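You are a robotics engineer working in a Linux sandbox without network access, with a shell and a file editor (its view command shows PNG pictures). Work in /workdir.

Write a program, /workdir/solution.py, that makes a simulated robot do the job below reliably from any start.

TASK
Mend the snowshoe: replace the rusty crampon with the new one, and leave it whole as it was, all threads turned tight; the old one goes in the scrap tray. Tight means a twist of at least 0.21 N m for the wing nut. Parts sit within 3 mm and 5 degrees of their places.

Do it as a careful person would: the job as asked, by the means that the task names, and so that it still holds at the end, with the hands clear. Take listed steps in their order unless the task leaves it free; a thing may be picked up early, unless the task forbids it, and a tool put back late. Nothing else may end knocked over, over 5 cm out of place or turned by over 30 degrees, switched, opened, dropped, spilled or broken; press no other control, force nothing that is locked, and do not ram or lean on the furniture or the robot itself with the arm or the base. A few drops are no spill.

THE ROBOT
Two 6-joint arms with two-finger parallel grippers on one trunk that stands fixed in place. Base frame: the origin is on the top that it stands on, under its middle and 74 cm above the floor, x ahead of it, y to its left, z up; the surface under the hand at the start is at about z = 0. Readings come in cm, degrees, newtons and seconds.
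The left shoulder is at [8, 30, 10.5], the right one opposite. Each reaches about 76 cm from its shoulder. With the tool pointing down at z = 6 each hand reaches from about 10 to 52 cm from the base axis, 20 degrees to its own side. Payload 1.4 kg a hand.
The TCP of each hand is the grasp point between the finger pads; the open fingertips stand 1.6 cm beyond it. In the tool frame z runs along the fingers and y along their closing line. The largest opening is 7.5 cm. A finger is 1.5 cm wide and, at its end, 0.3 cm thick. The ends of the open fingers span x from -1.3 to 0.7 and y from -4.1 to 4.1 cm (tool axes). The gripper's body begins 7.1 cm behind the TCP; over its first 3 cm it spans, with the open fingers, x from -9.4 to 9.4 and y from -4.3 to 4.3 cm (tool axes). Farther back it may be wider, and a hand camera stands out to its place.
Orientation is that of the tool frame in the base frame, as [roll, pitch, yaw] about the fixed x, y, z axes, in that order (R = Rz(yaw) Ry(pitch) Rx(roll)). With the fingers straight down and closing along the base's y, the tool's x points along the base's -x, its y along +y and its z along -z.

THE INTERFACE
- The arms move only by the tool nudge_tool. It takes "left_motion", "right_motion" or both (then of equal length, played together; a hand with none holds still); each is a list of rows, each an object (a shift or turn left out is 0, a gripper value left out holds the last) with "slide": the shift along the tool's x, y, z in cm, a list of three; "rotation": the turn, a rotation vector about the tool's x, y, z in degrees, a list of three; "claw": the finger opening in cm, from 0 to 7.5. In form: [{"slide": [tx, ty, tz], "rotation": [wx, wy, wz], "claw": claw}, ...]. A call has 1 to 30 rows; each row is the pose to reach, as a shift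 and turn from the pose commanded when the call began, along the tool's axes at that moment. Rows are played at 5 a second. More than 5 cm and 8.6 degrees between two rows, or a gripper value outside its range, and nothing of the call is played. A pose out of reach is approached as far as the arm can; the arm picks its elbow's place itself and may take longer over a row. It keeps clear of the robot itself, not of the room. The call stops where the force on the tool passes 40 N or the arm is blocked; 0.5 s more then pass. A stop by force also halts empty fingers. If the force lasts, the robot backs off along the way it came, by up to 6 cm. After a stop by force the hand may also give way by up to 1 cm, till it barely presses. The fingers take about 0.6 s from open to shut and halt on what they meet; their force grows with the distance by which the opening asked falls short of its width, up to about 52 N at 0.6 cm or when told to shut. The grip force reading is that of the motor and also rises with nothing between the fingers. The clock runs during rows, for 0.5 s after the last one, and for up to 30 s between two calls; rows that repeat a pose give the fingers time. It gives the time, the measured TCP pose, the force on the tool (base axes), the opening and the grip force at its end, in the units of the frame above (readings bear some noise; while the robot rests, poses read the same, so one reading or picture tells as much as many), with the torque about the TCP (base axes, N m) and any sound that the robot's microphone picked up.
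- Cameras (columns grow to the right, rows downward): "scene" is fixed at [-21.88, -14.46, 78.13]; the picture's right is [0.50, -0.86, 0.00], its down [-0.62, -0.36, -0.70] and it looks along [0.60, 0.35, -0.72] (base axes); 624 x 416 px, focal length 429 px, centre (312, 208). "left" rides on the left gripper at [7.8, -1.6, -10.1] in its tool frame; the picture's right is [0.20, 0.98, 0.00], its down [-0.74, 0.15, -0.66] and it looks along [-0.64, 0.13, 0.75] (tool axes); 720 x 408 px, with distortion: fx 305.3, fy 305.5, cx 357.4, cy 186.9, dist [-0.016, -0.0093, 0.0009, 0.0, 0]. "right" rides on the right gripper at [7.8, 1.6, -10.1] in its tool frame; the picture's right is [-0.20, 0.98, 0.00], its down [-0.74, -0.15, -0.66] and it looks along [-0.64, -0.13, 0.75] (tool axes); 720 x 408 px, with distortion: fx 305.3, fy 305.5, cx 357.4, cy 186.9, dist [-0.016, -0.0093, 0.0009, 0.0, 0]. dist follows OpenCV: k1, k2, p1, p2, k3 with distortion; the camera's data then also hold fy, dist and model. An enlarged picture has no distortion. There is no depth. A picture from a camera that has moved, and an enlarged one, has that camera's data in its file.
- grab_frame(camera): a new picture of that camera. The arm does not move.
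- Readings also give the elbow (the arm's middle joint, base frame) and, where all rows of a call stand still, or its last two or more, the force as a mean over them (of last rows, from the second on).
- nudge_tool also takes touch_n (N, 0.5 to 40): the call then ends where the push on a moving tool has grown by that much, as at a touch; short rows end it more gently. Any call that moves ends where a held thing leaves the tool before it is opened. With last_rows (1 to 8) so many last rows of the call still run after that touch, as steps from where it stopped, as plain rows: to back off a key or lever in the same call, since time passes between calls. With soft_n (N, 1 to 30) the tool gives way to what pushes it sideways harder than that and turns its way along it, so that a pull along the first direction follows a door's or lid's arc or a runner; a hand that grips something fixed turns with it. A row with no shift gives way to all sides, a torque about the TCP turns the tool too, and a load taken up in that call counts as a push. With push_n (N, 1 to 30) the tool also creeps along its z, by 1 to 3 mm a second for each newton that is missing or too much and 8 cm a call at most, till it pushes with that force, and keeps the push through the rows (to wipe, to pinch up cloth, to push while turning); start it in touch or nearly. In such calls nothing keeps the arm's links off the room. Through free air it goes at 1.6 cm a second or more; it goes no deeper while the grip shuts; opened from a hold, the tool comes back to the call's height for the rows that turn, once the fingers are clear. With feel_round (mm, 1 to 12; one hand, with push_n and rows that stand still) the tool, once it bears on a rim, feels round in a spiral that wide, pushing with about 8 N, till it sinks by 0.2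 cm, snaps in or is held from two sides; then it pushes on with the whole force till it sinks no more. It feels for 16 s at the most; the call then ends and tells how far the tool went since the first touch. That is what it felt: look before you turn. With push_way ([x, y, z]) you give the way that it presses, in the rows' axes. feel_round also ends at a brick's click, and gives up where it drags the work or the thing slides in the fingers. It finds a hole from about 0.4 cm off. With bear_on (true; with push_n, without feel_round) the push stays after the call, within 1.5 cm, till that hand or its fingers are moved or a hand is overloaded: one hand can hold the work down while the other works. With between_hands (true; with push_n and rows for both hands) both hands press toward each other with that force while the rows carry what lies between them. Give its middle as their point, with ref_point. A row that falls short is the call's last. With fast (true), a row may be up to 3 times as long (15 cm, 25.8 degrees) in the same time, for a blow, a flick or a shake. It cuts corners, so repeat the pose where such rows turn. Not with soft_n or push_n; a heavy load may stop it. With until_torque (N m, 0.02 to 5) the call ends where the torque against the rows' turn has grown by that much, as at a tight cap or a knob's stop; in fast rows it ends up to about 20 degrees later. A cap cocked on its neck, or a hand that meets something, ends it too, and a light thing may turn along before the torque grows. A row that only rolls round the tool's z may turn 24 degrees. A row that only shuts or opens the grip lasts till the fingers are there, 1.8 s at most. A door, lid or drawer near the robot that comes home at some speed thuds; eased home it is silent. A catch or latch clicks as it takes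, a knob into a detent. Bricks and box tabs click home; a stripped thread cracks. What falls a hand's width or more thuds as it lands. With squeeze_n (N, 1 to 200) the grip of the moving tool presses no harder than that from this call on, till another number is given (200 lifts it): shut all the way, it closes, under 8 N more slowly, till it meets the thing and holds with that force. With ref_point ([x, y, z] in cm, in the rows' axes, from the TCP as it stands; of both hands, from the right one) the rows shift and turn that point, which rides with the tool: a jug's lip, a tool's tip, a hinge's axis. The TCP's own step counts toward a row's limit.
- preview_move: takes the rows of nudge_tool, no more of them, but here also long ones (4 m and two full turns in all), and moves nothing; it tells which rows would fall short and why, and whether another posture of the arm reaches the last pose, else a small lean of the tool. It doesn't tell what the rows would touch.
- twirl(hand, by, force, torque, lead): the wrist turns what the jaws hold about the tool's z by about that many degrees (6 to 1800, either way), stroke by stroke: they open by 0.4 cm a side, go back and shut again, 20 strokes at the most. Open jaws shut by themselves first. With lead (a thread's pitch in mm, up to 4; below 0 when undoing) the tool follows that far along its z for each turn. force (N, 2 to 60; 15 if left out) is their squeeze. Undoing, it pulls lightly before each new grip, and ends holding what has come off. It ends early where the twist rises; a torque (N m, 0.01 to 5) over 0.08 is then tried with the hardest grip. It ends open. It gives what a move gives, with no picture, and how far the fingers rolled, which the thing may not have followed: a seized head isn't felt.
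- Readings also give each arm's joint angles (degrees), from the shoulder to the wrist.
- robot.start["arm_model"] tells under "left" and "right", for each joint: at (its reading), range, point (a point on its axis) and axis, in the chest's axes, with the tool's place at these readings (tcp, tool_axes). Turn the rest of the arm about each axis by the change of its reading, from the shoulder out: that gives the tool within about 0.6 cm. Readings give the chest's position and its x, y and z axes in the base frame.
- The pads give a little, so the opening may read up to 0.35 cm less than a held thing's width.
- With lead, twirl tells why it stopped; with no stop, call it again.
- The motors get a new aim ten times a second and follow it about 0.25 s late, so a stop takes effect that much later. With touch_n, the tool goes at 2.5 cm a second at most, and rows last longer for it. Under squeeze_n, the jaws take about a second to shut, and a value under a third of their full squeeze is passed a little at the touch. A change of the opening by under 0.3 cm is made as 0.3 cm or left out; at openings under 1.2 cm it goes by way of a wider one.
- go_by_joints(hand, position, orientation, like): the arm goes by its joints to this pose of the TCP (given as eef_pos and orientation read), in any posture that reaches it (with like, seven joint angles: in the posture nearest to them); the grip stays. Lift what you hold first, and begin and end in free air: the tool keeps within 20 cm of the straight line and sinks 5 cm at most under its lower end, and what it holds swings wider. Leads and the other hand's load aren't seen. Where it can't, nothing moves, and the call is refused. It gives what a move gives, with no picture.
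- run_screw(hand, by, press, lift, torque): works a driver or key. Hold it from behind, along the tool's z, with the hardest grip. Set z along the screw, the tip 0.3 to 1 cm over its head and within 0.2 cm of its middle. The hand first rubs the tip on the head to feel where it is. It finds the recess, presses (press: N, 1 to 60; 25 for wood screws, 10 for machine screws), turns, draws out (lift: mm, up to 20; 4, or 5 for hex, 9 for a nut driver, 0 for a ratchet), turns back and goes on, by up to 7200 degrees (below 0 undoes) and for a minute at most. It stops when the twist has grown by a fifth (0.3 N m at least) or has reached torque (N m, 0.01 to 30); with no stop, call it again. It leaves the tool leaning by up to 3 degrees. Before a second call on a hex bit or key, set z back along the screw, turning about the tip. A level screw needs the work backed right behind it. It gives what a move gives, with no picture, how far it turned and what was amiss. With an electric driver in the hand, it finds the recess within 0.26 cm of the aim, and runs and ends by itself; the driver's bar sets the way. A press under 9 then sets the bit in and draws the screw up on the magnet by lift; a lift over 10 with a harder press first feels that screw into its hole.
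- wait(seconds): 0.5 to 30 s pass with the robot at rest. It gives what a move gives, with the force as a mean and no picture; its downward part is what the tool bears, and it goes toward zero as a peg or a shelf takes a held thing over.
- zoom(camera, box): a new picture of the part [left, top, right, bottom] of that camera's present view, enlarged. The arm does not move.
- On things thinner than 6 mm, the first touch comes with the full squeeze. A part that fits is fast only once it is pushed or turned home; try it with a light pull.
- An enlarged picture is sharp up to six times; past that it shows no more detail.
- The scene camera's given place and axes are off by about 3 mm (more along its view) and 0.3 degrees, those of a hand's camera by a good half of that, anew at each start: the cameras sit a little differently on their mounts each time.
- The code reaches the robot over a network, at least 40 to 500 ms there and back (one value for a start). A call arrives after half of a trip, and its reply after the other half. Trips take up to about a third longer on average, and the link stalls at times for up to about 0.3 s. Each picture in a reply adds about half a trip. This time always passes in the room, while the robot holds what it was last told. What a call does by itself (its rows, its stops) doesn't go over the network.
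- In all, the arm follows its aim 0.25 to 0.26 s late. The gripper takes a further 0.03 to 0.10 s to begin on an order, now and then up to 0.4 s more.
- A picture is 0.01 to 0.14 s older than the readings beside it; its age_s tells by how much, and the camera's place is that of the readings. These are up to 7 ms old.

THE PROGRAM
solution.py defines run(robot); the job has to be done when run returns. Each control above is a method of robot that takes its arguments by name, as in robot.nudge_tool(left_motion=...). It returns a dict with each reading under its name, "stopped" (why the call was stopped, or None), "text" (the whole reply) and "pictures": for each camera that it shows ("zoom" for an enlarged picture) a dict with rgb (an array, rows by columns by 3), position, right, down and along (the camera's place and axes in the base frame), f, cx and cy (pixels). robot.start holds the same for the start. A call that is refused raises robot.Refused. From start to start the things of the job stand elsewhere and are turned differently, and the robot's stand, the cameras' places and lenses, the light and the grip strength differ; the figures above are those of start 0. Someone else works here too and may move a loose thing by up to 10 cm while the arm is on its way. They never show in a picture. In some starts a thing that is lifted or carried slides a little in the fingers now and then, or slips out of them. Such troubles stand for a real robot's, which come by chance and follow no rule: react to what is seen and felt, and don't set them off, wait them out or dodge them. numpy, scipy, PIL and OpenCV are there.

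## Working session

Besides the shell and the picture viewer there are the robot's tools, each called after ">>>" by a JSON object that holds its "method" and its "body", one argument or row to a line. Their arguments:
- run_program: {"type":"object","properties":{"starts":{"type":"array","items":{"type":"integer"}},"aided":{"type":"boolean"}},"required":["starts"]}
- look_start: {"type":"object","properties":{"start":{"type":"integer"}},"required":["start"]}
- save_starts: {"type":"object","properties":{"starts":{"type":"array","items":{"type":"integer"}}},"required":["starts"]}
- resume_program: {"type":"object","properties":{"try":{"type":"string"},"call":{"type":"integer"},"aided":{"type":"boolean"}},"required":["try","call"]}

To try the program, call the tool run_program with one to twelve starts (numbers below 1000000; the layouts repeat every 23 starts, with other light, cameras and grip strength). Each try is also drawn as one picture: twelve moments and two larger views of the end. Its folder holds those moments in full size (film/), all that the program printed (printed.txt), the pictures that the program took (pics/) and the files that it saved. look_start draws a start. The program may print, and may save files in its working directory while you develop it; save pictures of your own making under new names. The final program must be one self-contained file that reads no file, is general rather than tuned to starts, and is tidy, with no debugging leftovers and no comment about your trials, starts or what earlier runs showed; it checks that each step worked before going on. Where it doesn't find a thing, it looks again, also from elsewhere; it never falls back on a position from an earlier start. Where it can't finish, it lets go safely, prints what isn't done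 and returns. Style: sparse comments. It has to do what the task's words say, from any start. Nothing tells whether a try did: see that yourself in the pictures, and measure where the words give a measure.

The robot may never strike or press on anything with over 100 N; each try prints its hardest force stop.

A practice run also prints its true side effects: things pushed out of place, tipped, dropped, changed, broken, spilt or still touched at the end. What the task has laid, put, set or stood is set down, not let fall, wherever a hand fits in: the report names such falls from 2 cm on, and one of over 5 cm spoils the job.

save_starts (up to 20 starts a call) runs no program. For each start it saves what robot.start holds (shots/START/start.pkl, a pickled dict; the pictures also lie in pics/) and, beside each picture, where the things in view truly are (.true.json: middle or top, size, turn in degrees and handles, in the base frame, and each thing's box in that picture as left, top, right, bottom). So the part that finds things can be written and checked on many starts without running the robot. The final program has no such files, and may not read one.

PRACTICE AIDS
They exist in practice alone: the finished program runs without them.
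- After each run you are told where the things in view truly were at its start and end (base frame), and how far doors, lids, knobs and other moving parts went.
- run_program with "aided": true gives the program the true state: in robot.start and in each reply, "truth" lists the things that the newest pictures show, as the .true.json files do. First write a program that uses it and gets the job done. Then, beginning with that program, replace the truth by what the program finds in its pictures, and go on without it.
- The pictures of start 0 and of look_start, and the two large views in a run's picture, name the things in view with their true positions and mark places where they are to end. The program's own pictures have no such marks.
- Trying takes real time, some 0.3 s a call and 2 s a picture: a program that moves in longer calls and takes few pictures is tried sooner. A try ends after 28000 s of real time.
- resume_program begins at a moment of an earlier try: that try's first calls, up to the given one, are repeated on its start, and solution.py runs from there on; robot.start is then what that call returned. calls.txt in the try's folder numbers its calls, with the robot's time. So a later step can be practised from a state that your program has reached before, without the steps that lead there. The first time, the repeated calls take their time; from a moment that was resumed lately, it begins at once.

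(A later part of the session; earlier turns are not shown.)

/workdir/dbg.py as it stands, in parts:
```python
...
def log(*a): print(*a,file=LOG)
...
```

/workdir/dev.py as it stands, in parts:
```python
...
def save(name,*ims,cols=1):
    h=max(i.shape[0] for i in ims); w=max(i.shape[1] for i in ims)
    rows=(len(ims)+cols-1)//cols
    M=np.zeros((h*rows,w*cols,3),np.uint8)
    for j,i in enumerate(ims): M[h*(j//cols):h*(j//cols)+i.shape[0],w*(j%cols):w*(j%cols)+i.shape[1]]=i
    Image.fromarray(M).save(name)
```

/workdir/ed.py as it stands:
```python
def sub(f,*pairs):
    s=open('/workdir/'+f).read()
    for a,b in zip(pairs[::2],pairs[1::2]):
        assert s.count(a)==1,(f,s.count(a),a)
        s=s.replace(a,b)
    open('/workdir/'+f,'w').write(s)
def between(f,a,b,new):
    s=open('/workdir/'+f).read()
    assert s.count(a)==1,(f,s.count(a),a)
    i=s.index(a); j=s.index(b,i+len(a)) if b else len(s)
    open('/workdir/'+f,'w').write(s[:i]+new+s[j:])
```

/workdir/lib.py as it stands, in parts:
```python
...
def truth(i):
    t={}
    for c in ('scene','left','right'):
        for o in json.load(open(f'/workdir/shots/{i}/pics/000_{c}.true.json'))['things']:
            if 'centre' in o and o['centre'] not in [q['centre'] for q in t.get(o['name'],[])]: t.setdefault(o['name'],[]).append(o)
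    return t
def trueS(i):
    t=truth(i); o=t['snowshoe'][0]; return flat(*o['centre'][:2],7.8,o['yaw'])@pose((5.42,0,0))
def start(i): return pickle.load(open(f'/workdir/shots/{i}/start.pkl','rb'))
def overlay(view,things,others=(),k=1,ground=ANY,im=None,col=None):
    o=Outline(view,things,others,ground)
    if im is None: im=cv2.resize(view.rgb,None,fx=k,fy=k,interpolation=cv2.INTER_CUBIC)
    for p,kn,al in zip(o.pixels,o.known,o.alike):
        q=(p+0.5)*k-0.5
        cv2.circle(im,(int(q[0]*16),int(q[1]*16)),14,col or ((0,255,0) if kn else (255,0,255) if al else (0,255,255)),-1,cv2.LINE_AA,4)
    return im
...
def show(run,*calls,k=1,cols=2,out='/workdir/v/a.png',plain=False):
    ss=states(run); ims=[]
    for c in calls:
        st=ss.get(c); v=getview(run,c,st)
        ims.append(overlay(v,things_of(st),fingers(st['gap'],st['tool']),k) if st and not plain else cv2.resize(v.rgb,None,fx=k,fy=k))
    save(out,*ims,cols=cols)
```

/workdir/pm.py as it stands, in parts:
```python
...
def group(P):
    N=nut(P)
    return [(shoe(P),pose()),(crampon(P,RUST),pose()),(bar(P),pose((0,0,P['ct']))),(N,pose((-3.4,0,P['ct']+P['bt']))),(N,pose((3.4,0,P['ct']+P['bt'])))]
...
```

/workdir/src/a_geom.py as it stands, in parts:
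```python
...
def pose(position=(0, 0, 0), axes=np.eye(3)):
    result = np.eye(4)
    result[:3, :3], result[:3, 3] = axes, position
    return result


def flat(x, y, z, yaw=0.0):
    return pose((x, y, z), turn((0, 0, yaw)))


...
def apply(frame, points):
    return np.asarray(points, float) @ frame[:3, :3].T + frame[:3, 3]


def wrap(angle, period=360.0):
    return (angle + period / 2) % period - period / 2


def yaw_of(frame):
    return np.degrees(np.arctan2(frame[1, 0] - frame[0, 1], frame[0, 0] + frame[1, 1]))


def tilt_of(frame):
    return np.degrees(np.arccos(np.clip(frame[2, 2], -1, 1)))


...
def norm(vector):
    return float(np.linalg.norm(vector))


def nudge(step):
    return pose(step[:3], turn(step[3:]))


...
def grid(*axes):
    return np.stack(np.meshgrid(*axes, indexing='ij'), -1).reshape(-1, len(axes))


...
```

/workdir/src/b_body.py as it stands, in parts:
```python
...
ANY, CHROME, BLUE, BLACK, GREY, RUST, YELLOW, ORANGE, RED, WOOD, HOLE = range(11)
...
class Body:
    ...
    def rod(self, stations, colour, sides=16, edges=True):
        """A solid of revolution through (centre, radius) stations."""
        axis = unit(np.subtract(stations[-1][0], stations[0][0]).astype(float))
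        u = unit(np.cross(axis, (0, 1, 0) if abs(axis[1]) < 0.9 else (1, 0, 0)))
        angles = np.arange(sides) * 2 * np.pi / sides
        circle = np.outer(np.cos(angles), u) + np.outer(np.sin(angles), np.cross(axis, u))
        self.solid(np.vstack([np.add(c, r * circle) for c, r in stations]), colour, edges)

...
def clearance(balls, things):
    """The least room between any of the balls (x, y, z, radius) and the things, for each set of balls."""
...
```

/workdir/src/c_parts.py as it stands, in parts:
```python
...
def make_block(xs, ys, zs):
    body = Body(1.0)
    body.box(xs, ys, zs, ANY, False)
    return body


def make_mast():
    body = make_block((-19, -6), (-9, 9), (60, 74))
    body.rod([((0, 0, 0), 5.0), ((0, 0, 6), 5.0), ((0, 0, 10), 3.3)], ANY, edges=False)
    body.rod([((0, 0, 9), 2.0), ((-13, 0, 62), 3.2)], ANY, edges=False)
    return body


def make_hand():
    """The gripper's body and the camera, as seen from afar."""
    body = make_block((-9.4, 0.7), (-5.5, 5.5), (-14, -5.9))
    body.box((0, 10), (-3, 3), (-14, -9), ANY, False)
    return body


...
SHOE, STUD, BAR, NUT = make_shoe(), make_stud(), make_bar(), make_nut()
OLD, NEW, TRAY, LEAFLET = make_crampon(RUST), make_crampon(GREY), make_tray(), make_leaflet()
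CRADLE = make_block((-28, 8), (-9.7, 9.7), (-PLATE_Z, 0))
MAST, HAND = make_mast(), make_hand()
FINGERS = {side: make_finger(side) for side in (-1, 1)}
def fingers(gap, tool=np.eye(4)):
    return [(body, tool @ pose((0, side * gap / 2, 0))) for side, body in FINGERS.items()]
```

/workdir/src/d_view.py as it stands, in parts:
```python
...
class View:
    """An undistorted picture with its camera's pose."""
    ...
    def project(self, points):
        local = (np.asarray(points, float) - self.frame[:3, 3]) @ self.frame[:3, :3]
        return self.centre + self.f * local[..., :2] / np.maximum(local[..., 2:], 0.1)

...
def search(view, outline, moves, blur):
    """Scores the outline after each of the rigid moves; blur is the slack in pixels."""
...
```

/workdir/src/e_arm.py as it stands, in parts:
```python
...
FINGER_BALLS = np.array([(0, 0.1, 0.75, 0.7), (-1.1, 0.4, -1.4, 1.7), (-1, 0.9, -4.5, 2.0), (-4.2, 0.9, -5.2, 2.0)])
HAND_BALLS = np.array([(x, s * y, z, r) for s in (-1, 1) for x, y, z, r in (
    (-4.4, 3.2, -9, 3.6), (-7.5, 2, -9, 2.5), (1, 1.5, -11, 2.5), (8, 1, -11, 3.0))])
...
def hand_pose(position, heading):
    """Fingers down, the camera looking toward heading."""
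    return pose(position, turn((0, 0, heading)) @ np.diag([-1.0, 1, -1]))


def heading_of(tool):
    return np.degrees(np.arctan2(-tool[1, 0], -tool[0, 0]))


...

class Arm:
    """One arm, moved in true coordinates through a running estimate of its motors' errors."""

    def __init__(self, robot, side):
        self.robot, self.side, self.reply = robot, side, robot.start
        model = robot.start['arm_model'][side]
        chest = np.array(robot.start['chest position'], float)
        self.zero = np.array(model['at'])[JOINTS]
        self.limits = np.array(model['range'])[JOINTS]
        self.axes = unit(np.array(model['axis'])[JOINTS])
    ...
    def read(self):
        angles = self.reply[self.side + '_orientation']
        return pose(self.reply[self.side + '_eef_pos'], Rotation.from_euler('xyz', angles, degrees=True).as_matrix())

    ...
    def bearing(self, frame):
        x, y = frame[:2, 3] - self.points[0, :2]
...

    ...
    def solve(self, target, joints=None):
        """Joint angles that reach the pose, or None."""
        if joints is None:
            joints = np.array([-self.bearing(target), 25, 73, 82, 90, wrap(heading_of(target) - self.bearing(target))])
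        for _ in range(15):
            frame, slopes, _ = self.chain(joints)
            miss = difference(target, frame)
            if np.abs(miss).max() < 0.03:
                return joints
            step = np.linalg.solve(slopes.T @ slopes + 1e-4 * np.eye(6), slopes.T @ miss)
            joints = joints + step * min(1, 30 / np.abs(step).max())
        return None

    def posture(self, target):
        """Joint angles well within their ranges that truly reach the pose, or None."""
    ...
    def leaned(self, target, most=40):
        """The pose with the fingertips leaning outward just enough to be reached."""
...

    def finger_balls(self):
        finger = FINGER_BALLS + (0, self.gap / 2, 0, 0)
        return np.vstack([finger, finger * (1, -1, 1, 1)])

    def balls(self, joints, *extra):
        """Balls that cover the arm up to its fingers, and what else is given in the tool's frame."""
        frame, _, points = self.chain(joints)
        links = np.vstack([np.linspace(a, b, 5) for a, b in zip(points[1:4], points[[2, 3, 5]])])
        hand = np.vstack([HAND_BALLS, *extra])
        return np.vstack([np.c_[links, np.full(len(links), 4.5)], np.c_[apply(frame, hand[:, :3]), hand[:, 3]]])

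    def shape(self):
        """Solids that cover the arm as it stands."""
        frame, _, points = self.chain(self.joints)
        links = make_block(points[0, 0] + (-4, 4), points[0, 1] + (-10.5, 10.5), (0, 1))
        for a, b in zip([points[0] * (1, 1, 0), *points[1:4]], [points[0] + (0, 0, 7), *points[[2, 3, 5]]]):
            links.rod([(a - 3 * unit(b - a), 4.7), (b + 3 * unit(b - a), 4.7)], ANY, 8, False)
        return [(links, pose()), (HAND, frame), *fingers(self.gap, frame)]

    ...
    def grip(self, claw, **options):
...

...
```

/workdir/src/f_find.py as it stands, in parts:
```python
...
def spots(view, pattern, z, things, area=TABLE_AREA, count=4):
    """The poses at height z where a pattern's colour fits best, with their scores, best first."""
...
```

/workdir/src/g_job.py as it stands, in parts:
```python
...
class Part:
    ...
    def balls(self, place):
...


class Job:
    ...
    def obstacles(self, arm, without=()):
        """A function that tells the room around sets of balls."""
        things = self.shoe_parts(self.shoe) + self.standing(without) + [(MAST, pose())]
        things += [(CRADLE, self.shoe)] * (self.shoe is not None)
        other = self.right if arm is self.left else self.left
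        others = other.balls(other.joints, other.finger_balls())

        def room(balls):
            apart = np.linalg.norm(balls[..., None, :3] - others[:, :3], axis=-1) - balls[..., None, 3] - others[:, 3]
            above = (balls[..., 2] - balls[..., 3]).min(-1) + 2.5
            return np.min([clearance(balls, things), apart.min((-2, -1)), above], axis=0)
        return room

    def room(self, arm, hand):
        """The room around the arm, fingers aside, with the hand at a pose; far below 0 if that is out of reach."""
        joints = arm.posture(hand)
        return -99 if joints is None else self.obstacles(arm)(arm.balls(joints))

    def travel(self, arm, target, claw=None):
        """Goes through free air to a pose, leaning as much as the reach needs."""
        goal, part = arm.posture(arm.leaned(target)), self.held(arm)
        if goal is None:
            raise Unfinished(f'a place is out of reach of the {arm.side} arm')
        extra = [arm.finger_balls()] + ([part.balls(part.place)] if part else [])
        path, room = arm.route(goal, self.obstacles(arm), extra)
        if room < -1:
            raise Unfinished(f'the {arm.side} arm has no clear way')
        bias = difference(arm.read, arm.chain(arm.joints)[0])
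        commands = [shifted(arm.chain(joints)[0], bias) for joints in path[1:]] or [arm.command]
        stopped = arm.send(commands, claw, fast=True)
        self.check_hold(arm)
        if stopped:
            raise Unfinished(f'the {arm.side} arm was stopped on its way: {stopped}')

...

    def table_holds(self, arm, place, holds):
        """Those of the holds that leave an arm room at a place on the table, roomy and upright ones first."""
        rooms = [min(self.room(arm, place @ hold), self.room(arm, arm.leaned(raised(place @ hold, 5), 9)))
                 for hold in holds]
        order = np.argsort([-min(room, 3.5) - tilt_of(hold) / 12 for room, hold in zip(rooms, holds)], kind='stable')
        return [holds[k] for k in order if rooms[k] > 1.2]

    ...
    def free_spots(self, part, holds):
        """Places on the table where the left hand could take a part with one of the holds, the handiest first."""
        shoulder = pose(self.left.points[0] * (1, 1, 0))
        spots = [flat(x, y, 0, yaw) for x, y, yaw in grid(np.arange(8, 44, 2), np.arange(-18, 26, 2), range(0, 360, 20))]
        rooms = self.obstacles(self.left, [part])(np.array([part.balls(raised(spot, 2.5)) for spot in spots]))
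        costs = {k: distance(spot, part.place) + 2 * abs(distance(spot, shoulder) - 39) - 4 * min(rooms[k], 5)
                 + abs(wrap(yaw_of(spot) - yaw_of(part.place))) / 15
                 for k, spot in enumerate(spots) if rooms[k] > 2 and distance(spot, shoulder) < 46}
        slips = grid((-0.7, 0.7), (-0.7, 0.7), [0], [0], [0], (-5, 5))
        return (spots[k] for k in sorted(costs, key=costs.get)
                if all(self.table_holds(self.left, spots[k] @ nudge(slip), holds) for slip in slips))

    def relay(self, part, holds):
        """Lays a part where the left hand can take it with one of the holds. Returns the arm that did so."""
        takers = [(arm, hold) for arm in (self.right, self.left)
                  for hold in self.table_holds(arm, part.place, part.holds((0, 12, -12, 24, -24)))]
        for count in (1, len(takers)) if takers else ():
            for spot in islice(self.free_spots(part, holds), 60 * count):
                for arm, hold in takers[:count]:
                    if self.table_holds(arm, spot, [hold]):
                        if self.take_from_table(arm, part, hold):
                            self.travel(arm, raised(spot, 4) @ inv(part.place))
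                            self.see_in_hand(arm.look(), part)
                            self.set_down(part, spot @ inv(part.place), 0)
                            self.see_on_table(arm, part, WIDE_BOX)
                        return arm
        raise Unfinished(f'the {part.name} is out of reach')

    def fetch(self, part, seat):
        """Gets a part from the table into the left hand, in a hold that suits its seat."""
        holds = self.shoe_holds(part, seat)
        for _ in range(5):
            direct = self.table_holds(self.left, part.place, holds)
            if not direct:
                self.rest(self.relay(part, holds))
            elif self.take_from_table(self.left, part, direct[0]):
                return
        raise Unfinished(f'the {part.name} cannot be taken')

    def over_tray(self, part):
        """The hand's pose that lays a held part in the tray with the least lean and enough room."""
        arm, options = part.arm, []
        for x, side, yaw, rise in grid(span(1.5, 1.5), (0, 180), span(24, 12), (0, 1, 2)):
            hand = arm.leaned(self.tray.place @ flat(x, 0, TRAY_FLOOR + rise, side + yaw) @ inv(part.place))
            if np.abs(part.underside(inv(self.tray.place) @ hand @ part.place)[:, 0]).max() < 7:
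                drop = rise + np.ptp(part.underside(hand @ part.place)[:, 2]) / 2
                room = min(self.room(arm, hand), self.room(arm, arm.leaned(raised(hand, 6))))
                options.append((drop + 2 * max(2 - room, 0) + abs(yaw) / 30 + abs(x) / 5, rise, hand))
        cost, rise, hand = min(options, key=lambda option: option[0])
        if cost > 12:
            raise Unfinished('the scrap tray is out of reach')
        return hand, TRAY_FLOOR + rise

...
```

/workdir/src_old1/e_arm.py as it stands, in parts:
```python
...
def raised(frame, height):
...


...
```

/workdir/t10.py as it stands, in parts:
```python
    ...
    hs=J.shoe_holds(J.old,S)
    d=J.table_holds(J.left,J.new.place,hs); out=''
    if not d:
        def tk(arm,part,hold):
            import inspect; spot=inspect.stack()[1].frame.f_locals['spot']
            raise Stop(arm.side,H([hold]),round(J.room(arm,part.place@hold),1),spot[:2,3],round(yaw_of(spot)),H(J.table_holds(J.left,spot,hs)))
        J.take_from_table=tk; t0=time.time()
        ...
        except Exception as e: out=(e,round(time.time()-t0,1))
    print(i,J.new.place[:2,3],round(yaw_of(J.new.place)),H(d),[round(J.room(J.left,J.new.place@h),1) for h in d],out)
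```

```bash
cd /workdir; python3 - <<'E'
from ed import *
sub('src/e_arm.py','''            joints = np.array([-self.bearing(target), 25, 73, 82, 90, wrap(heading_of(target) - self.bearing(target))])
''','''            swing, roll = self.bearing(target), wrap(heading_of(target) - self.bearing(target))
            joints = np.array([swing * self.axes[0, 2], 25, 73, 82, 90, roll * self.axes[5, 2]])
''','''    def finger_balls(self):
        finger = FINGER_BALLS + (0, self.gap / 2, 0, 0)
        return np.vstack([finger, finger * (1, -1, 1, 1)])

''','','''        links = np.vstack([np.linspace(a, b, 5) for a, b in zip(points[1:4], points[[2, 3, 5]])])
''','''        links = np.vstack([np.linspace(a, b, 5) for a, b in zip(points[1:4], points[[2, 3, 5]])])[2:]
''','''class Arm:
''','''def finger_balls(gap):
    finger = FINGER_BALLS + (0, gap / 2, 0, 0)
    return np.vstack([finger, finger * (1, -1, 1, 1)])


class Arm:
''','''        links = make_block(points[0, 0] + (-4, 4), points[0, 1] + (-10.5, 10.5), (0, 1))
''','''        links = make_block(points[0, 0] + (-4, 4), points[0, 1] + (-10.5, 10.5), (0, 0.5))
''')
sub('src/c_parts.py','''def make_hand():''','''def make_base():
    """The room that an arm's foot and shoulder claim, about its first axis."""
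    body = make_block((-4, 2.3), (-10.2, 10.2), (0, 7.5))
    body.rod([((0.5, 0, 0), 5.0), ((0.5, 0, 15), 5.0)], ANY, edges=False)
    return body


def make_hand():''','MAST, HAND = make_mast(), make_hand()','MAST, BASE, HAND = make_mast(), make_base(), make_hand()')
sub('src/g_job.py','''        things += [(CRADLE, self.shoe)] * (self.shoe is not None)
''','''        things += [(CRADLE, self.shoe)] * (self.shoe is not None)
        things += [(BASE, flat(*each.points[0, :2], 0)) for each in (self.left, self.right)]
''','other.finger_balls())','finger_balls(other.gap))','[arm.finger_balls()]','[finger_balls(max(arm.gap, claw or 0))]',
'''    def room(self, arm, hand):
        """The room around the arm, fingers aside, with the hand at a pose; far below 0 if that is out of reach."""
        joints = arm.posture(hand)
        return -99 if joints is None else self.obstacles(arm)(arm.balls(joints))
''','''    def room(self, arm, hand, *touched):
        """The room around an arm with its hand at a pose, far below 0 if that is out of reach.

        The fingers count only if the things that they may touch are named.
        """
        joints = arm.posture(hand)
        extra = [finger_balls(touched[0].grip.opening)] if touched else []
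        return -99 if joints is None else self.obstacles(arm, touched)(arm.balls(joints, *extra))
''','''    def table_holds(self, arm, place, holds):''','''    def table_holds(self, arm, part, place, holds):''',
'''        rooms = [min(self.room(arm, place @ hold), self.room(arm, arm.leaned(raised(place @ hold, 5), 9)))
''','''        rooms = [min(self.room(arm, place @ hold, part), self.room(arm, arm.leaned(raised(place @ hold, 5), 9), part))
''','min(room, 3.5) - tilt_of(hold) / 12','min(room, 2.5) - tilt_of(hold) / 15',
'self.table_holds(self.left, spots[k]','self.table_holds(self.left, part, spots[k]','self.table_holds(arm, part.place,','self.table_holds(arm, part, part.place,',
'self.table_holds(arm, spot,','self.table_holds(arm, part, spot,','self.table_holds(self.left, part.place,','self.table_holds(self.left, part, part.place,',
'min(self.room(arm, hand), self.room(arm, arm.leaned(raised(hand, 6))))','min(self.room(arm, hand), self.room(arm, hand, part, self.tray),\n                           self.room(arm, arm.leaned(raised(hand, 6))))')
sub('t10.py','J.table_holds(J.left,J.new.place,hs)','J.table_holds(J.left,J.new,J.new.place,hs)','J.table_holds(J.left,spot,hs)','J.table_holds(J.left,J.new,spot,hs)','round(J.room(arm,part.place@hold),1)','float(round(J.room(arm,part.place@hold,part),1))','round(J.room(J.left,J.new.place@h),1)','float(round(J.room(J.left,J.new.place@h,J.new),1))')
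E
python3 t10.py; python3 - <<'E'
from lib import *
show('017_start0',225,plain=False); 
from PIL import Image
fs=sorted(glob.glob('/workdir/runs/017_start0/pics/*_zoom.png'))
save('v/a.png',np.array(Image.open('v/a.png'))[:,:720],np.array(Image.open(fs[-1]).convert('RGB')),cols=2)
E
```

```text
0 [21.  -9.7] -108 [(0, 0)] [1.9] 
1 [29.9 -4. ] -19 [(0, 0)] [1.4] 
2 [ 42.1 -17.7] 178 [] [] (Stop('right', [(180, 12)], 2.8, array([18., -8.]), 180, [(0, 0)]), 1.4)
3 [ 39.3 -15. ] 159 [] [] (Stop('right', [(180, 0)], 2.3, array([24., -4.]), 160, [(180, 0)]), 1.4)
4 [ 27.2 -26.8] -63 [] [] (Stop('right', [(0, 0)], 2.8, array([ 18., -10.]), -60, [(0, 0)]), 1.6)
5 [27.9 -9.1] -45 [(0, 0)] [2.8] 
6 [ 15.8 -16.1] 55 [] [] (Unfinished('the new crampon is out of reach'), 0.1)
7 [ 21.  -13.9] 168 [(180, 0)] [2.8] 
8 [15.3 -4.2] -157 [(0, 0)] [2.1] 
9 [ 11.5 -10.6] 155 [(180, 0)] [1.2] 
10 [  9.4 -13.3] 131 [] [] (Unfinished('the new crampon is out of reach'), 0.1)
11 [ 33.  -22.2] -15 [] [] (Stop('right', [(0, 0)], 2.8, array([16., -8.]), -20, [(0, 0)]), 1.5)
12 [  9.  -14.5] 84 [] [] (Stop('right', [(0, 12)], 2.2, array([  8., -10.]), 0, [(0, 0)]), 1.6)
13 [14.9 -0.4] 72 [(180, 0)] [2.8] 
14 [ 39.3 -18.3] 106 [] [] (Stop('right', [(0, 0)], 2.8, array([18., -8.]), 180, [(0, 0)]), 1.6)
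15 [ 8.9 -4.8] -127 [] [] (Unfinished('the new crampon is out of reach'), 0.1)
16 [33.3 -7.7] 141 [] [] (Stop('right', [(0, 0)], 2.7, array([24., -4.]), 160, [(180, 0)]), 1.4)
17 [11.6 -8.7] -112 [] [] (Stop('right', [(180, 0)], 2.2, array([12., -8.]), -140, [(0, 0)]), 1.6)
18 [ 38.2 -17.9] 39 [] [] (Stop('right', [(0, 0)], 2.6, array([16., -8.]), 0, [(0, 0)]), 1.5)
19 [14.9  4.5] -167 [(0, 0)] [1.8] 
20 [ 22.6 -21.5] 127 [] [] (Unfinished('the new crampon is out of reach'), 4.6)
21 [ 22.4 -12.2] 31 [(180, 0)] [2.0] 
22 [ 31.2 -13.9] -19 [] [] (Stop('right', [(0, 0)], 1.6, array([16., -8.]), -20, [(0, 0)]), 1.3)
```

View /workdir/v/a.png

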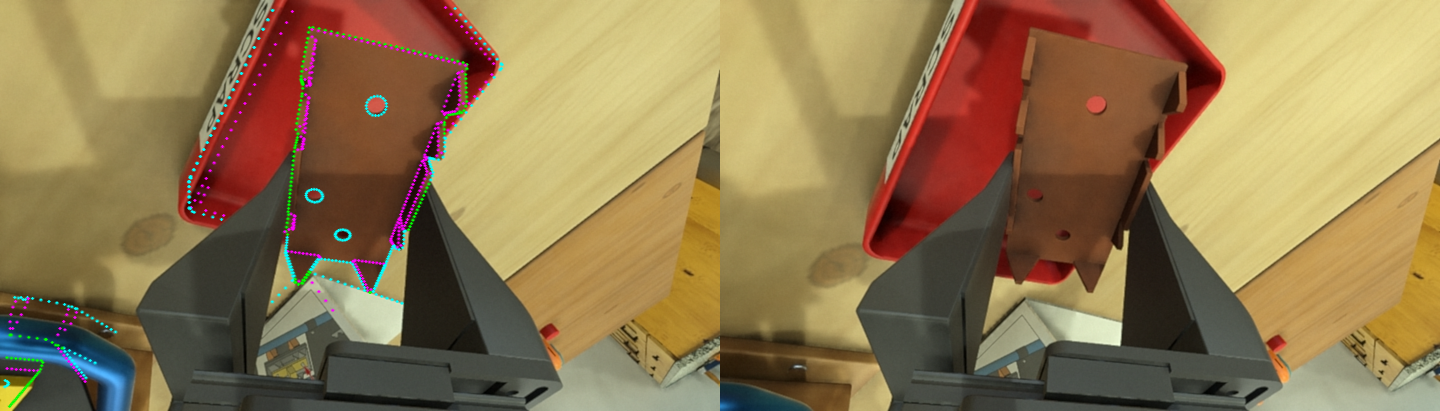

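```bash
cd /workdir; for s in 2 7 10 15 19 20 22; do echo == $s; grep -a -B1 'on table scrap' runs/017_start$s/log.txt | grep -av '^--' | cut -c1-110 | paste - - ; done; cat > big.py <<'E'
import sys,re,numpy as np
for run in sys.argv[1:]:
    L=open(f'/workdir/runs/{run}/log.txt').read().split('\n'); step=''
    for i,l in enumerate(L):
        if re.match(r'\s*\d+ [a-z]',l) and 'learn' not in l: step=l.strip()
        m=re.search(r'learn ([\d.]+) \[([^\]]*)\]',l)
        if m:
            d=np.array(m.group(2).split(),float)
            if np.linalg.norm(d[:3])>0.35 or float(m.group(1))<0.75: print(run,step[:34],'|',l[:75])
        if '!!' in l: print(run,l[:100])
E
python3 big.py 017_start22 017_start7
```

```text
== 2
 235   learn 1.0 [ 0.05  0.1   0.37 -0.55  0.28  0.  ] left [0. 0. 0.]	 235  on table scrap tray [  34.23   53.2     0.     -0.     -0.   -109.  ] 
 237   learn 0.74 [-0.18 -0.11 -0.05  0.81 -1.39  0.  ] left [0. 0. 0.]	 237  on table scrap tray [  34.33   53.59    0.     -0.     -0.   -109.42] 
== 7
 225   learn 1.0 [-0.07  0.03 -0.29 -0.21 -0.43 -0.  ] left [0. 0. 0.]	 225  on table scrap tray [  60.92   42.85    0.     -0.     -0.   -169.01] 
 227   learn 1.0 [-0.15  0.02  0.   -0.17 -1.04 -0.  ] left [0. 0. 0.]	 227  on table scrap tray [  61.19   42.84    0.     -0.     -0.   -169.34] 
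== 10
 229   learn 0.91 [-0.28  0.41 -0.01 -2.35 -1.6  -0.  ] left [0. 0. 0.]	 229  on table scrap tray [  59.61   28.09    0.     -0.     -0.   -142.12] 
 231   learn 0.88 [ 0.07  0.12 -0.17 -0.88  0.51 -0.  ] left [0. 0. 0.]	 231  on table scrap tray [  59.54   28.05    0.     -0.     -0.   -141.84] 
== 15
 221   learn 0.89 [-0.5  -0.67  0.19  3.91 -2.94 -0.  ] left [0. 0. 0.]	 221  on table scrap tray [  63.48   39.92    0.     -0.     -0.   -126.48] 
 223   learn 0.88 [-0.24 -0.03 -0.14  0.21 -1.84  0.  ] left [0. 0. 0.]	 223  on table scrap tray [  63.41   40.05    0.     -0.     -0.   -125.93] 
== 19
 228   learn 0.95 [-0.14 -0.14  0.42  0.66 -0.66  0.  ] left [0. 0. 0.]	 228  on table scrap tray [  63.08   44.38    0.     -0.     -0.   -164.81] 
 230   learn 0.97 [-0.18  0.15  0.04 -0.85 -0.99  0.  ] left [0. 0. 0.]	 230  on table scrap tray [  63.64   44.43    0.     -0.     -0.   -165.12] 
== 20
 222   learn 0.95 [-0.31 -0.17  0.27  0.97 -1.76 -0.  ] left [0. 0. 0.]	 222  on table scrap tray [  44.61   37.41    0.     -0.     -0.   -141.41] 
 224   learn 0.98 [-0.32 -0.2   0.17  1.38 -2.18 -0.  ] left [0. 0. 0.]	 224  on table scrap tray [  44.91   37.53    0.     -0.     -0.   -141.93] 
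== 22
 246   learn 0.91 [-0.01 -0.03  0.16  0.18 -0.05 -0.  ] left [0. 0. 0.]	 246  on table scrap tray [  29.69   52.62    0.     -0.     -0.   -107.77] 
 248   learn 0.82 [-0.1  -0.14  0.06  0.94 -0.7  -0.  ] left [0. 0. 0.]	 248  on table scrap tray [  29.6    52.29    0.     -0.     -0.   -108.21] 
017_start22 103 unscrew wing nut 3.4 |  141   learn 0.79 [-0.1   0.38 -0.02  0.08 -0.01 -0.14] left [0. 0. 0.]
017_start22 103 unscrew wing nut 3.4 |  150   learn 0.79 [-0.09  0.34  0.   -0.03 -0.14 -0.2 ] left [0. 0. 0.]
017_start22 218 take_from_shoe clamp bar |  227   learn 0.72 [ 0.07 -0.01  0.04  0.26  0.21  0.33] left [0. 0. 0.]
017_start22  231   !! not registered
017_start22  235  !! not registered
017_start22  256     !! see_on_table Lost('the new crampon is not where it was')
017_start22  256    !! take_from_table Lost('the new crampon is not where it was')
017_start22  256   !! relay Lost('the new crampon is not where it was')
017_start22  256  !! fetch Lost('the new crampon is not where it was')
017_start7  209   !! not registered
017_start7  213  !! not registered
017_start7 233 fetch new crampon |  235    learn 0.94 [-0.09 -0.14 -0.53  1.08 -0.72  0.  ] left [0. 0. 0.]
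017_start7 246 thread_on new crampon |  251    learn 0.93 [ 0.02  0.22  0.85 -0.32 -0.77  0.12] left [0. 0. 0.]
017_start7  293  !! not registered
017_start7  295  !! not registered
017_start7  298  !! not registered
017_start7 315 take_from_shoe wing nut |  318   learn 0.74 [-0.06 -0.    0.16 -0.03  0.39 -0.14] left [0. 0. 0.]
017_start7 315 take_from_shoe wing nut |  320   learn 0.73 [ 0.   -0.01  0.01  0.07  0.41 -0.02] left [0. 0. 0.]
017_start7 315 take_from_shoe wing nut |  323   learn 0.72 [ 0.05  0.03  0.   -0.16  0.16 -0.02] left [0. 0. 0.]
017_start7 431 tighten wing nut -3.4 |  433   learn 0.69 [-0.08  0.06  0.11  0.14 -0.63 -0.1 ] left [0. 0. 0.]
017_start7 431 tighten wing nut -3.4 |  506   learn 0.71 [ 0.   -0.07  0.   -0.09  0.21 -0.82] left [0. 0. 0.]
```

```bash
cd /workdir; awk '$1>=128 && $1<=156' runs/017_start22/log.txt | grep -av 'shut\|release\|twist' | sed 's/T=\[[^]]*\]//; s/left \[0. 0. 0.\]//; s/  */ /g' | cut -c1-170
```

```text
 128 . l 20 at [ 3.44 -0.03 4.5 ] -31 lag [-0.01 -0.05 0.02 -0.04 0.11 0.14] t=225.3 F=[-0.6, 0.5, -0.8] gap=4.98 g=0.1 roll=-73.2 
 129 . l 2 at [ 3.37 -0.04 3.83] -31 lag [-0.02 0.02 0.14 0.01 0.19 0.14] t=226.5 F=[2.1, -3.2, 0.9] gap=3.89 g=0.1 roll=-73.2 
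 130 . l 1 at [ 3.4 -0.07 3.67] -31 lag [-0.05 -0.01 -0.02 0.01 0.19 0.14] t=227.6 F=[2.2, -2.8, 1.6] gap=2.87 g=53.6 roll=-73.1 
 131 . l 13 at [3.47 0.07 3.62] 149 lag [ 0.02 -0.06 -0.07 0.09 0.25 -0.7 ] t=231.0 F=[5.4, -4.3, 1.8] gap=2.87 g=52.7 roll=93.8 
 132 . l 1 at [3.39 0.03 3.53] 149 lag [-0.02 0.02 -0.16 -0.01 0.3 -0.5 ] t=232.1 F=[3.1, -1.5, 0.3] gap=3.89 g=0.0 roll=93.9 
 133 . l 12 at [3.35 0.04 4.29] -30 lag [ 0.07 0.04 -0.25 0.32 0.54 0.62] t=235.2 F=[4.6, -4.1, 2.3] gap=4.98 g=0.0 roll=-72.5 
 134 learn 0.81 [ 0.02 0.31 -0. 0.06 -0.18 -0.09] 
 134 on stud 0.93 [ 3.37 -0.06 0.95 0.5 0.2 -121.81]
 135 . l 20 at [3.4 0.02 4.58] -32 lag [ 0.04 -0.02 0.09 -0.22 -0.27 -0.13] t=240.4 F=[2.1, -1.4, 1.5] gap=4.98 g=0.1 roll=-73.3 
 136 . l 2 at [3.31 0.02 3.93] -32 lag [ 0.04 0.08 0.18 -0.06 -0.02 -0.03] t=241.6 F=[1.3, -1.9, 2.2] gap=3.89 g=0.1 roll=-73.3 
 137 . l 1 at [ 3.31 -0.02 3.92] -32 lag [ 0. 0.08 0.17 0.08 0.01 -0.02] t=242.7 F=[1.7, -2.1, 2.0] gap=2.87 g=53.1 roll=-73.3 
 138 . l 13 at [3.6 0.16 3.92] 149 lag [ 0.17 -0.1 -0.01 -0.14 0.08 -0.69] t=246.1 F=[4.7, -3.4, 2.7] gap=2.87 g=52.9 roll=94.1 
 139 . l 1 at [3.55 0.09 3.82] 150 lag [ 0.1 -0.05 -0.12 0.17 0.2 0. ] t=247.2 F=[2.3, -0.7, 0.0] gap=3.89 g=0.1 roll=94.8 
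 140 . l 12 at [3.36 0.12 4.25] -30 lag [ 0.15 0.03 -0.29 0.52 0.59 0.66] t=250.3 F=[3.9, -4.5, 2.0] gap=4.98 g=0.1 roll=-72.1 
 141 learn 0.79 [-0.1 0.38 -0.02 0.08 -0.01 -0.14] 
 141 on stud 0.91 [ 3.38 -0.06 1. 0. -0.41 59.13]
 142 . l 20 at [ 3.22 -0.16 4.28] -31 lag [-0.13 0.17 -0.21 0.41 0.35 0.03] t=255.5 F=[-1.3, 1.5, -1.4] gap=4.98 g=0.0 roll=-71.9 
 143 . l 20 at [3.54 0.09 4.6 ] -31 lag [ 0.14 -0.14 0.12 -0.2 -0.09 0.03] t=260.3 F=[0.6, -0.2, 0.9] gap=4.98 g=0.0 roll=-71.8 
 144 . l 20 at [ 3.31 -0.16 4.43] -31 lag [-0.12 0.08 -0.05 0.2 0. 0.33] t=265.0 F=[-2.1, 2.0, -1.9] gap=4.98 g=0.0 roll=-71.5 
 145 . l 2 at [3.48 0.05 4. ] -31 lag [ 0.09 -0.08 0.19 -0.3 -0.26 -0.07] t=266.3 F=[-3.3, 3.9, -2.3] gap=3.89 g=0.2 roll=-72.0 
 146 . l 1 at [ 3.45 -0.04 4.02] -31 lag [-0. -0.05 0.21 -0.12 -0.14 -0.07] t=267.4 F=[0.7, -1.8, 1.7] gap=2.87 g=52.9 roll=-71.9 
 147 . l 13 at [3.51 0.13 3.98] 148 lag [ 0.13 -0.13 -0.05 -0.2 0.11 -1.08] t=270.7 F=[1.5, -0.9, 2.3] gap=2.87 g=53.3 roll=94.0 
 148 . l 1 at [3.5 0.13 3.98] 149 lag [ 0.13 -0.12 -0.05 -0.08 0.13 -0.68] t=271.9 F=[0.8, -1.3, 0.1] gap=3.89 g=0.0 roll=94.5 
 149 . l 12 at [3.38 0.13 4.39] -31 lag [ 0.17 0.02 -0.16 0.28 0.33 0.42] t=275.0 F=[2.6, -2.5, 1.7] gap=4.98 g=0.1 roll=-72.3 
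 150 learn 0.79 [-0.09 0.34 0. -0.03 -0.14 -0.2 ] 
 150 on stud 0.93 [ 3.37 -0.07 1.04 0.55 0.01 -121.89]
 151 . l 20 at [3.45 0.03 4.54] -32 lag [ 0.09 -0.05 0.04 -0.2 0.06 -0.53] t=280.2 F=[0.3, -1.6, 0.7] gap=4.98 g=0.0 roll=-73.1 
 152 . l 2 at [ 3.4 -0.12 3.81] -32 lag [-0.07 -0. -0.05 0.19 0.14 -0.02] t=281.4 F=[1.6, -1.5, 1.2] gap=3.89 g=0.0 roll=-72.3 
 153 . l 1 at [ 3.36 -0.1 3.8 ] -32 lag [-0.05 0.04 -0.06 0.19 0.13 0.18] t=282.5 F=[2.6, -2.3, 1.4] gap=2.87 g=52.8 roll=-72.2 
 154 . l 13 at [ 3.48 -0.02 3.72] 149 lag [-0.06 -0.02 -0.09 -0.22 0.21 -0.45] t=285.9 F=[4.9, -3.4, 2.6] gap=2.87 g=52.9 roll=95.4 
 155 . l 1 at [3.46 0.02 3.65] 150 lag [-0.03 -0. -0.16 -0.06 0.09 0.05] t=286.8 F=[2.8, -1.9, 1.8] gap=3.89 g=0.0 roll=96.0 
 156 . l 12 at [ 3.19 -0.03 4.28] -30 lag [ 0.02 0.21 -0.26 0.32 0.2 0.73] t=289.9 F=[3.3, -3.5, 1.5] gap=4.98 g=0.0 roll=-70.9 
```

```bash
cd /workdir; grep -a -h -o '\[.[a-z].*\]$' runs/017_*/log.txt | sed 's/[0-9.]\+/N/g' | cut -c1-120 | sort | uniq -c | sort -rn | head; python3 - <<'E'
import re,glob,numpy as np
for f in sorted(glob.glob('/workdir/runs/017_*/log.txt')):
    for l in open(f):
        m=re.search(r'in hand ([\d.]+) \[([^\]]*)\]',l)
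        if m:
            d=np.array(m.group(2).split(),float)
            if np.linalg.norm(d[:3])>0.45 or np.linalg.norm(d[3:])>4 or float(m.group(1))<.7: print(f[14:25],l[:130].rstrip())
E
cat > t11.py <<'E'
from lib import *
class R: pass
for i in (6,10,15,20):
    r=R(); r.start=start(i); J=Job(r); t=truth(i); S=J.shoe=trueS(i)
    def P(n): o=[o for o in t[n] if o['yaw']!=45][0]; return flat(*o['centre'][:2],0,o['yaw'])
    J.tray.place,J.new.place,J.leaflet.place=P('scrap tray'),P('crampon'),P('leaflet')
    print(i,J.new.place[:2,3],yaw_of(J.new.place))
    res=[]
    for A in (J.left,J.right):
        for h,p,x in grid((0,180),(-36,-24,-12,0,12,24,36),(-2.5,0,2.5)):
                H=J.new.place@hand_pose((x,0,1.76),h)@nudge([0,0,0,0,p,0]); q=A.posture(H)
                if q is None: continue
                b=A.balls(q,finger_balls(7))
                c=[clearance(b,o) for o in ([(MAST,pose())],[(SHOE,S)],[(CRADLE,S)],[(BASE,flat(6,-30,0))],[(LEAFLET,J.leaflet.place)])]
                res.append((min(c),A.side,h,p,x,np.array(c)))
    for r in sorted(res,key=lambda r:-r[0])[:5]: print('  ',*r[1:])
E
python3 t11.py
```

```text
      5 ["left hand out of reach, approached as far as the arm can: row N (row N: the arm would meet the robot's body; short by 
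      1 ["right hand out of reach, approached as far as the arm can: row N (row N: the arm would meet the robot's body; short by
017_start19  228  in hand 0.87 [-0.13 -0.01  0.46  0.23  0.29 -0.04] -> [-39.4    3.55   2.5   42.63 -12.66 144.26]
017_start19  230  in hand 0.9 [-0.16  0.01  0.56  0.13 -0.27  0.12] -> [-40.46   4.23   0.63  44.1  -12.41 143.97]
017_start7/  282   in hand 0.81 [ 0.11  0.    0.66  0.06 -0.9   0.06] -> [-0.02 -0.    1.98  0.27  1.54  0.04]
017_start7/  284  in hand 0.82 [ 0.11  0.    0.68 -0.05 -1.    0.1 ] -> [ 0.03  0.05  1.24 -0.09  0.03 -0.42]
6 [ 15.8 -16.1] 55.0
   left 180.0 0.0 2.5 [8.19 1.33 1.96 0.39 9.06]
   right 0.0 -12.0 2.5 [10.83  0.38  1.82  0.36  9.23]
   right 0.0 0.0 0.0 [10.8   0.35  1.95  0.8   9.03]
   right 0.0 12.0 -2.5 [10.78  0.22  2.74  0.75  8.82]
   left 180.0 -12.0 2.5 [10.26  0.18  0.06  1.99  9.16]
10 [  9.4 -13.3] 131.0
   right 0.0 -12.0 0.0 [5.12 0.61 7.76 1.64 9.58]
   right 0.0 -24.0 0.0 [7.56 0.6  7.93 0.91 9.65]
   right 0.0 0.0 -2.5 [5.02 0.72 7.8  0.48 9.59]
   right 0.0 -12.0 2.5 [2.83 0.44 7.59 2.34 9.49]
   right 0.0 0.0 2.5 [ 0.44  0.42  7.45  2.26 10.25]
15 [ 8.9 -4.8] -127.00000000000001
   right 180.0 0.0 -2.5 [ 0.57  1.73  6.36  3.8  11.26]
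   right 180.0 12.0 -2.5 [ 1.25  0.5   4.61  3.01 10.76]
   right 180.0 -12.0 -2.5 [-0.1   2.89  8.37  4.16 12.16]
   right 180.0 12.0 0.0 [-0.37  1.87  6.71  3.41 11.01]
   right 180.0 24.0 0.0 [ 0.   -0.43  4.31  2.39 10.36]
20 [ 22.6 -21.5] 127.00000000000001
   right 180.0 12.0 -2.5 [18.61  7.27  6.77  4.19  4.6 ]
   right 180.0 24.0 2.5 [18.62  6.97  5.9   4.19  4.8 ]
   right 180.0 12.0 0.0 [18.67  6.63  6.43  4.16  4.74]
   right 180.0 24.0 0.0 [18.71  7.58  6.8   4.14  4.66]
   right 180.0 12.0 2.5 [16.68  6.29  5.7   4.1   4.87]
```

```bash
cd /workdir; cat > t12.py <<'E'
from lib import *
class R: pass
ims=[]
for i,side in ((9,'left'),(4,'left'),(16,'left'),(11,'right'),(19,'left'),(18,'right')):
    r=R(); r.start=start(i); A=Arm(r,side)
    v=View(r.start['pictures']['scene']); T=A.tool; c=v.project(apply(T,(0,0,-8))); k=5
    im=cv2.resize(v.rgb,None,fx=k,fy=k,interpolation=cv2.INTER_CUBIC)
    im=np.clip(255*(im/255.)**0.55,0,255).astype(np.uint8)
    for b in np.vstack([HAND_BALLS]):
        p=apply(T,b[:3]); q=(v.project(p)+.5)*k; cv2.circle(im,(int(q[0]),int(q[1])),int(b[3]*v.f*k/norm(p-v.frame[:3,3])),(255,0,0),1)
    im=overlay(v,fingers(A.gap,T),k=k,im=im,col=(0,255,0))
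    im=cv2.copyMakeBorder(im,400,400,400,400,cv2.BORDER_CONSTANT)
    x,y=(c*k+400).astype(int); ims.append(im[max(y-240,0):y+240,max(x-240,0):x+240])
save('v/a.png',*ims,cols=3)
E
python3 t12.py && echo ok
```

```text
ok
```

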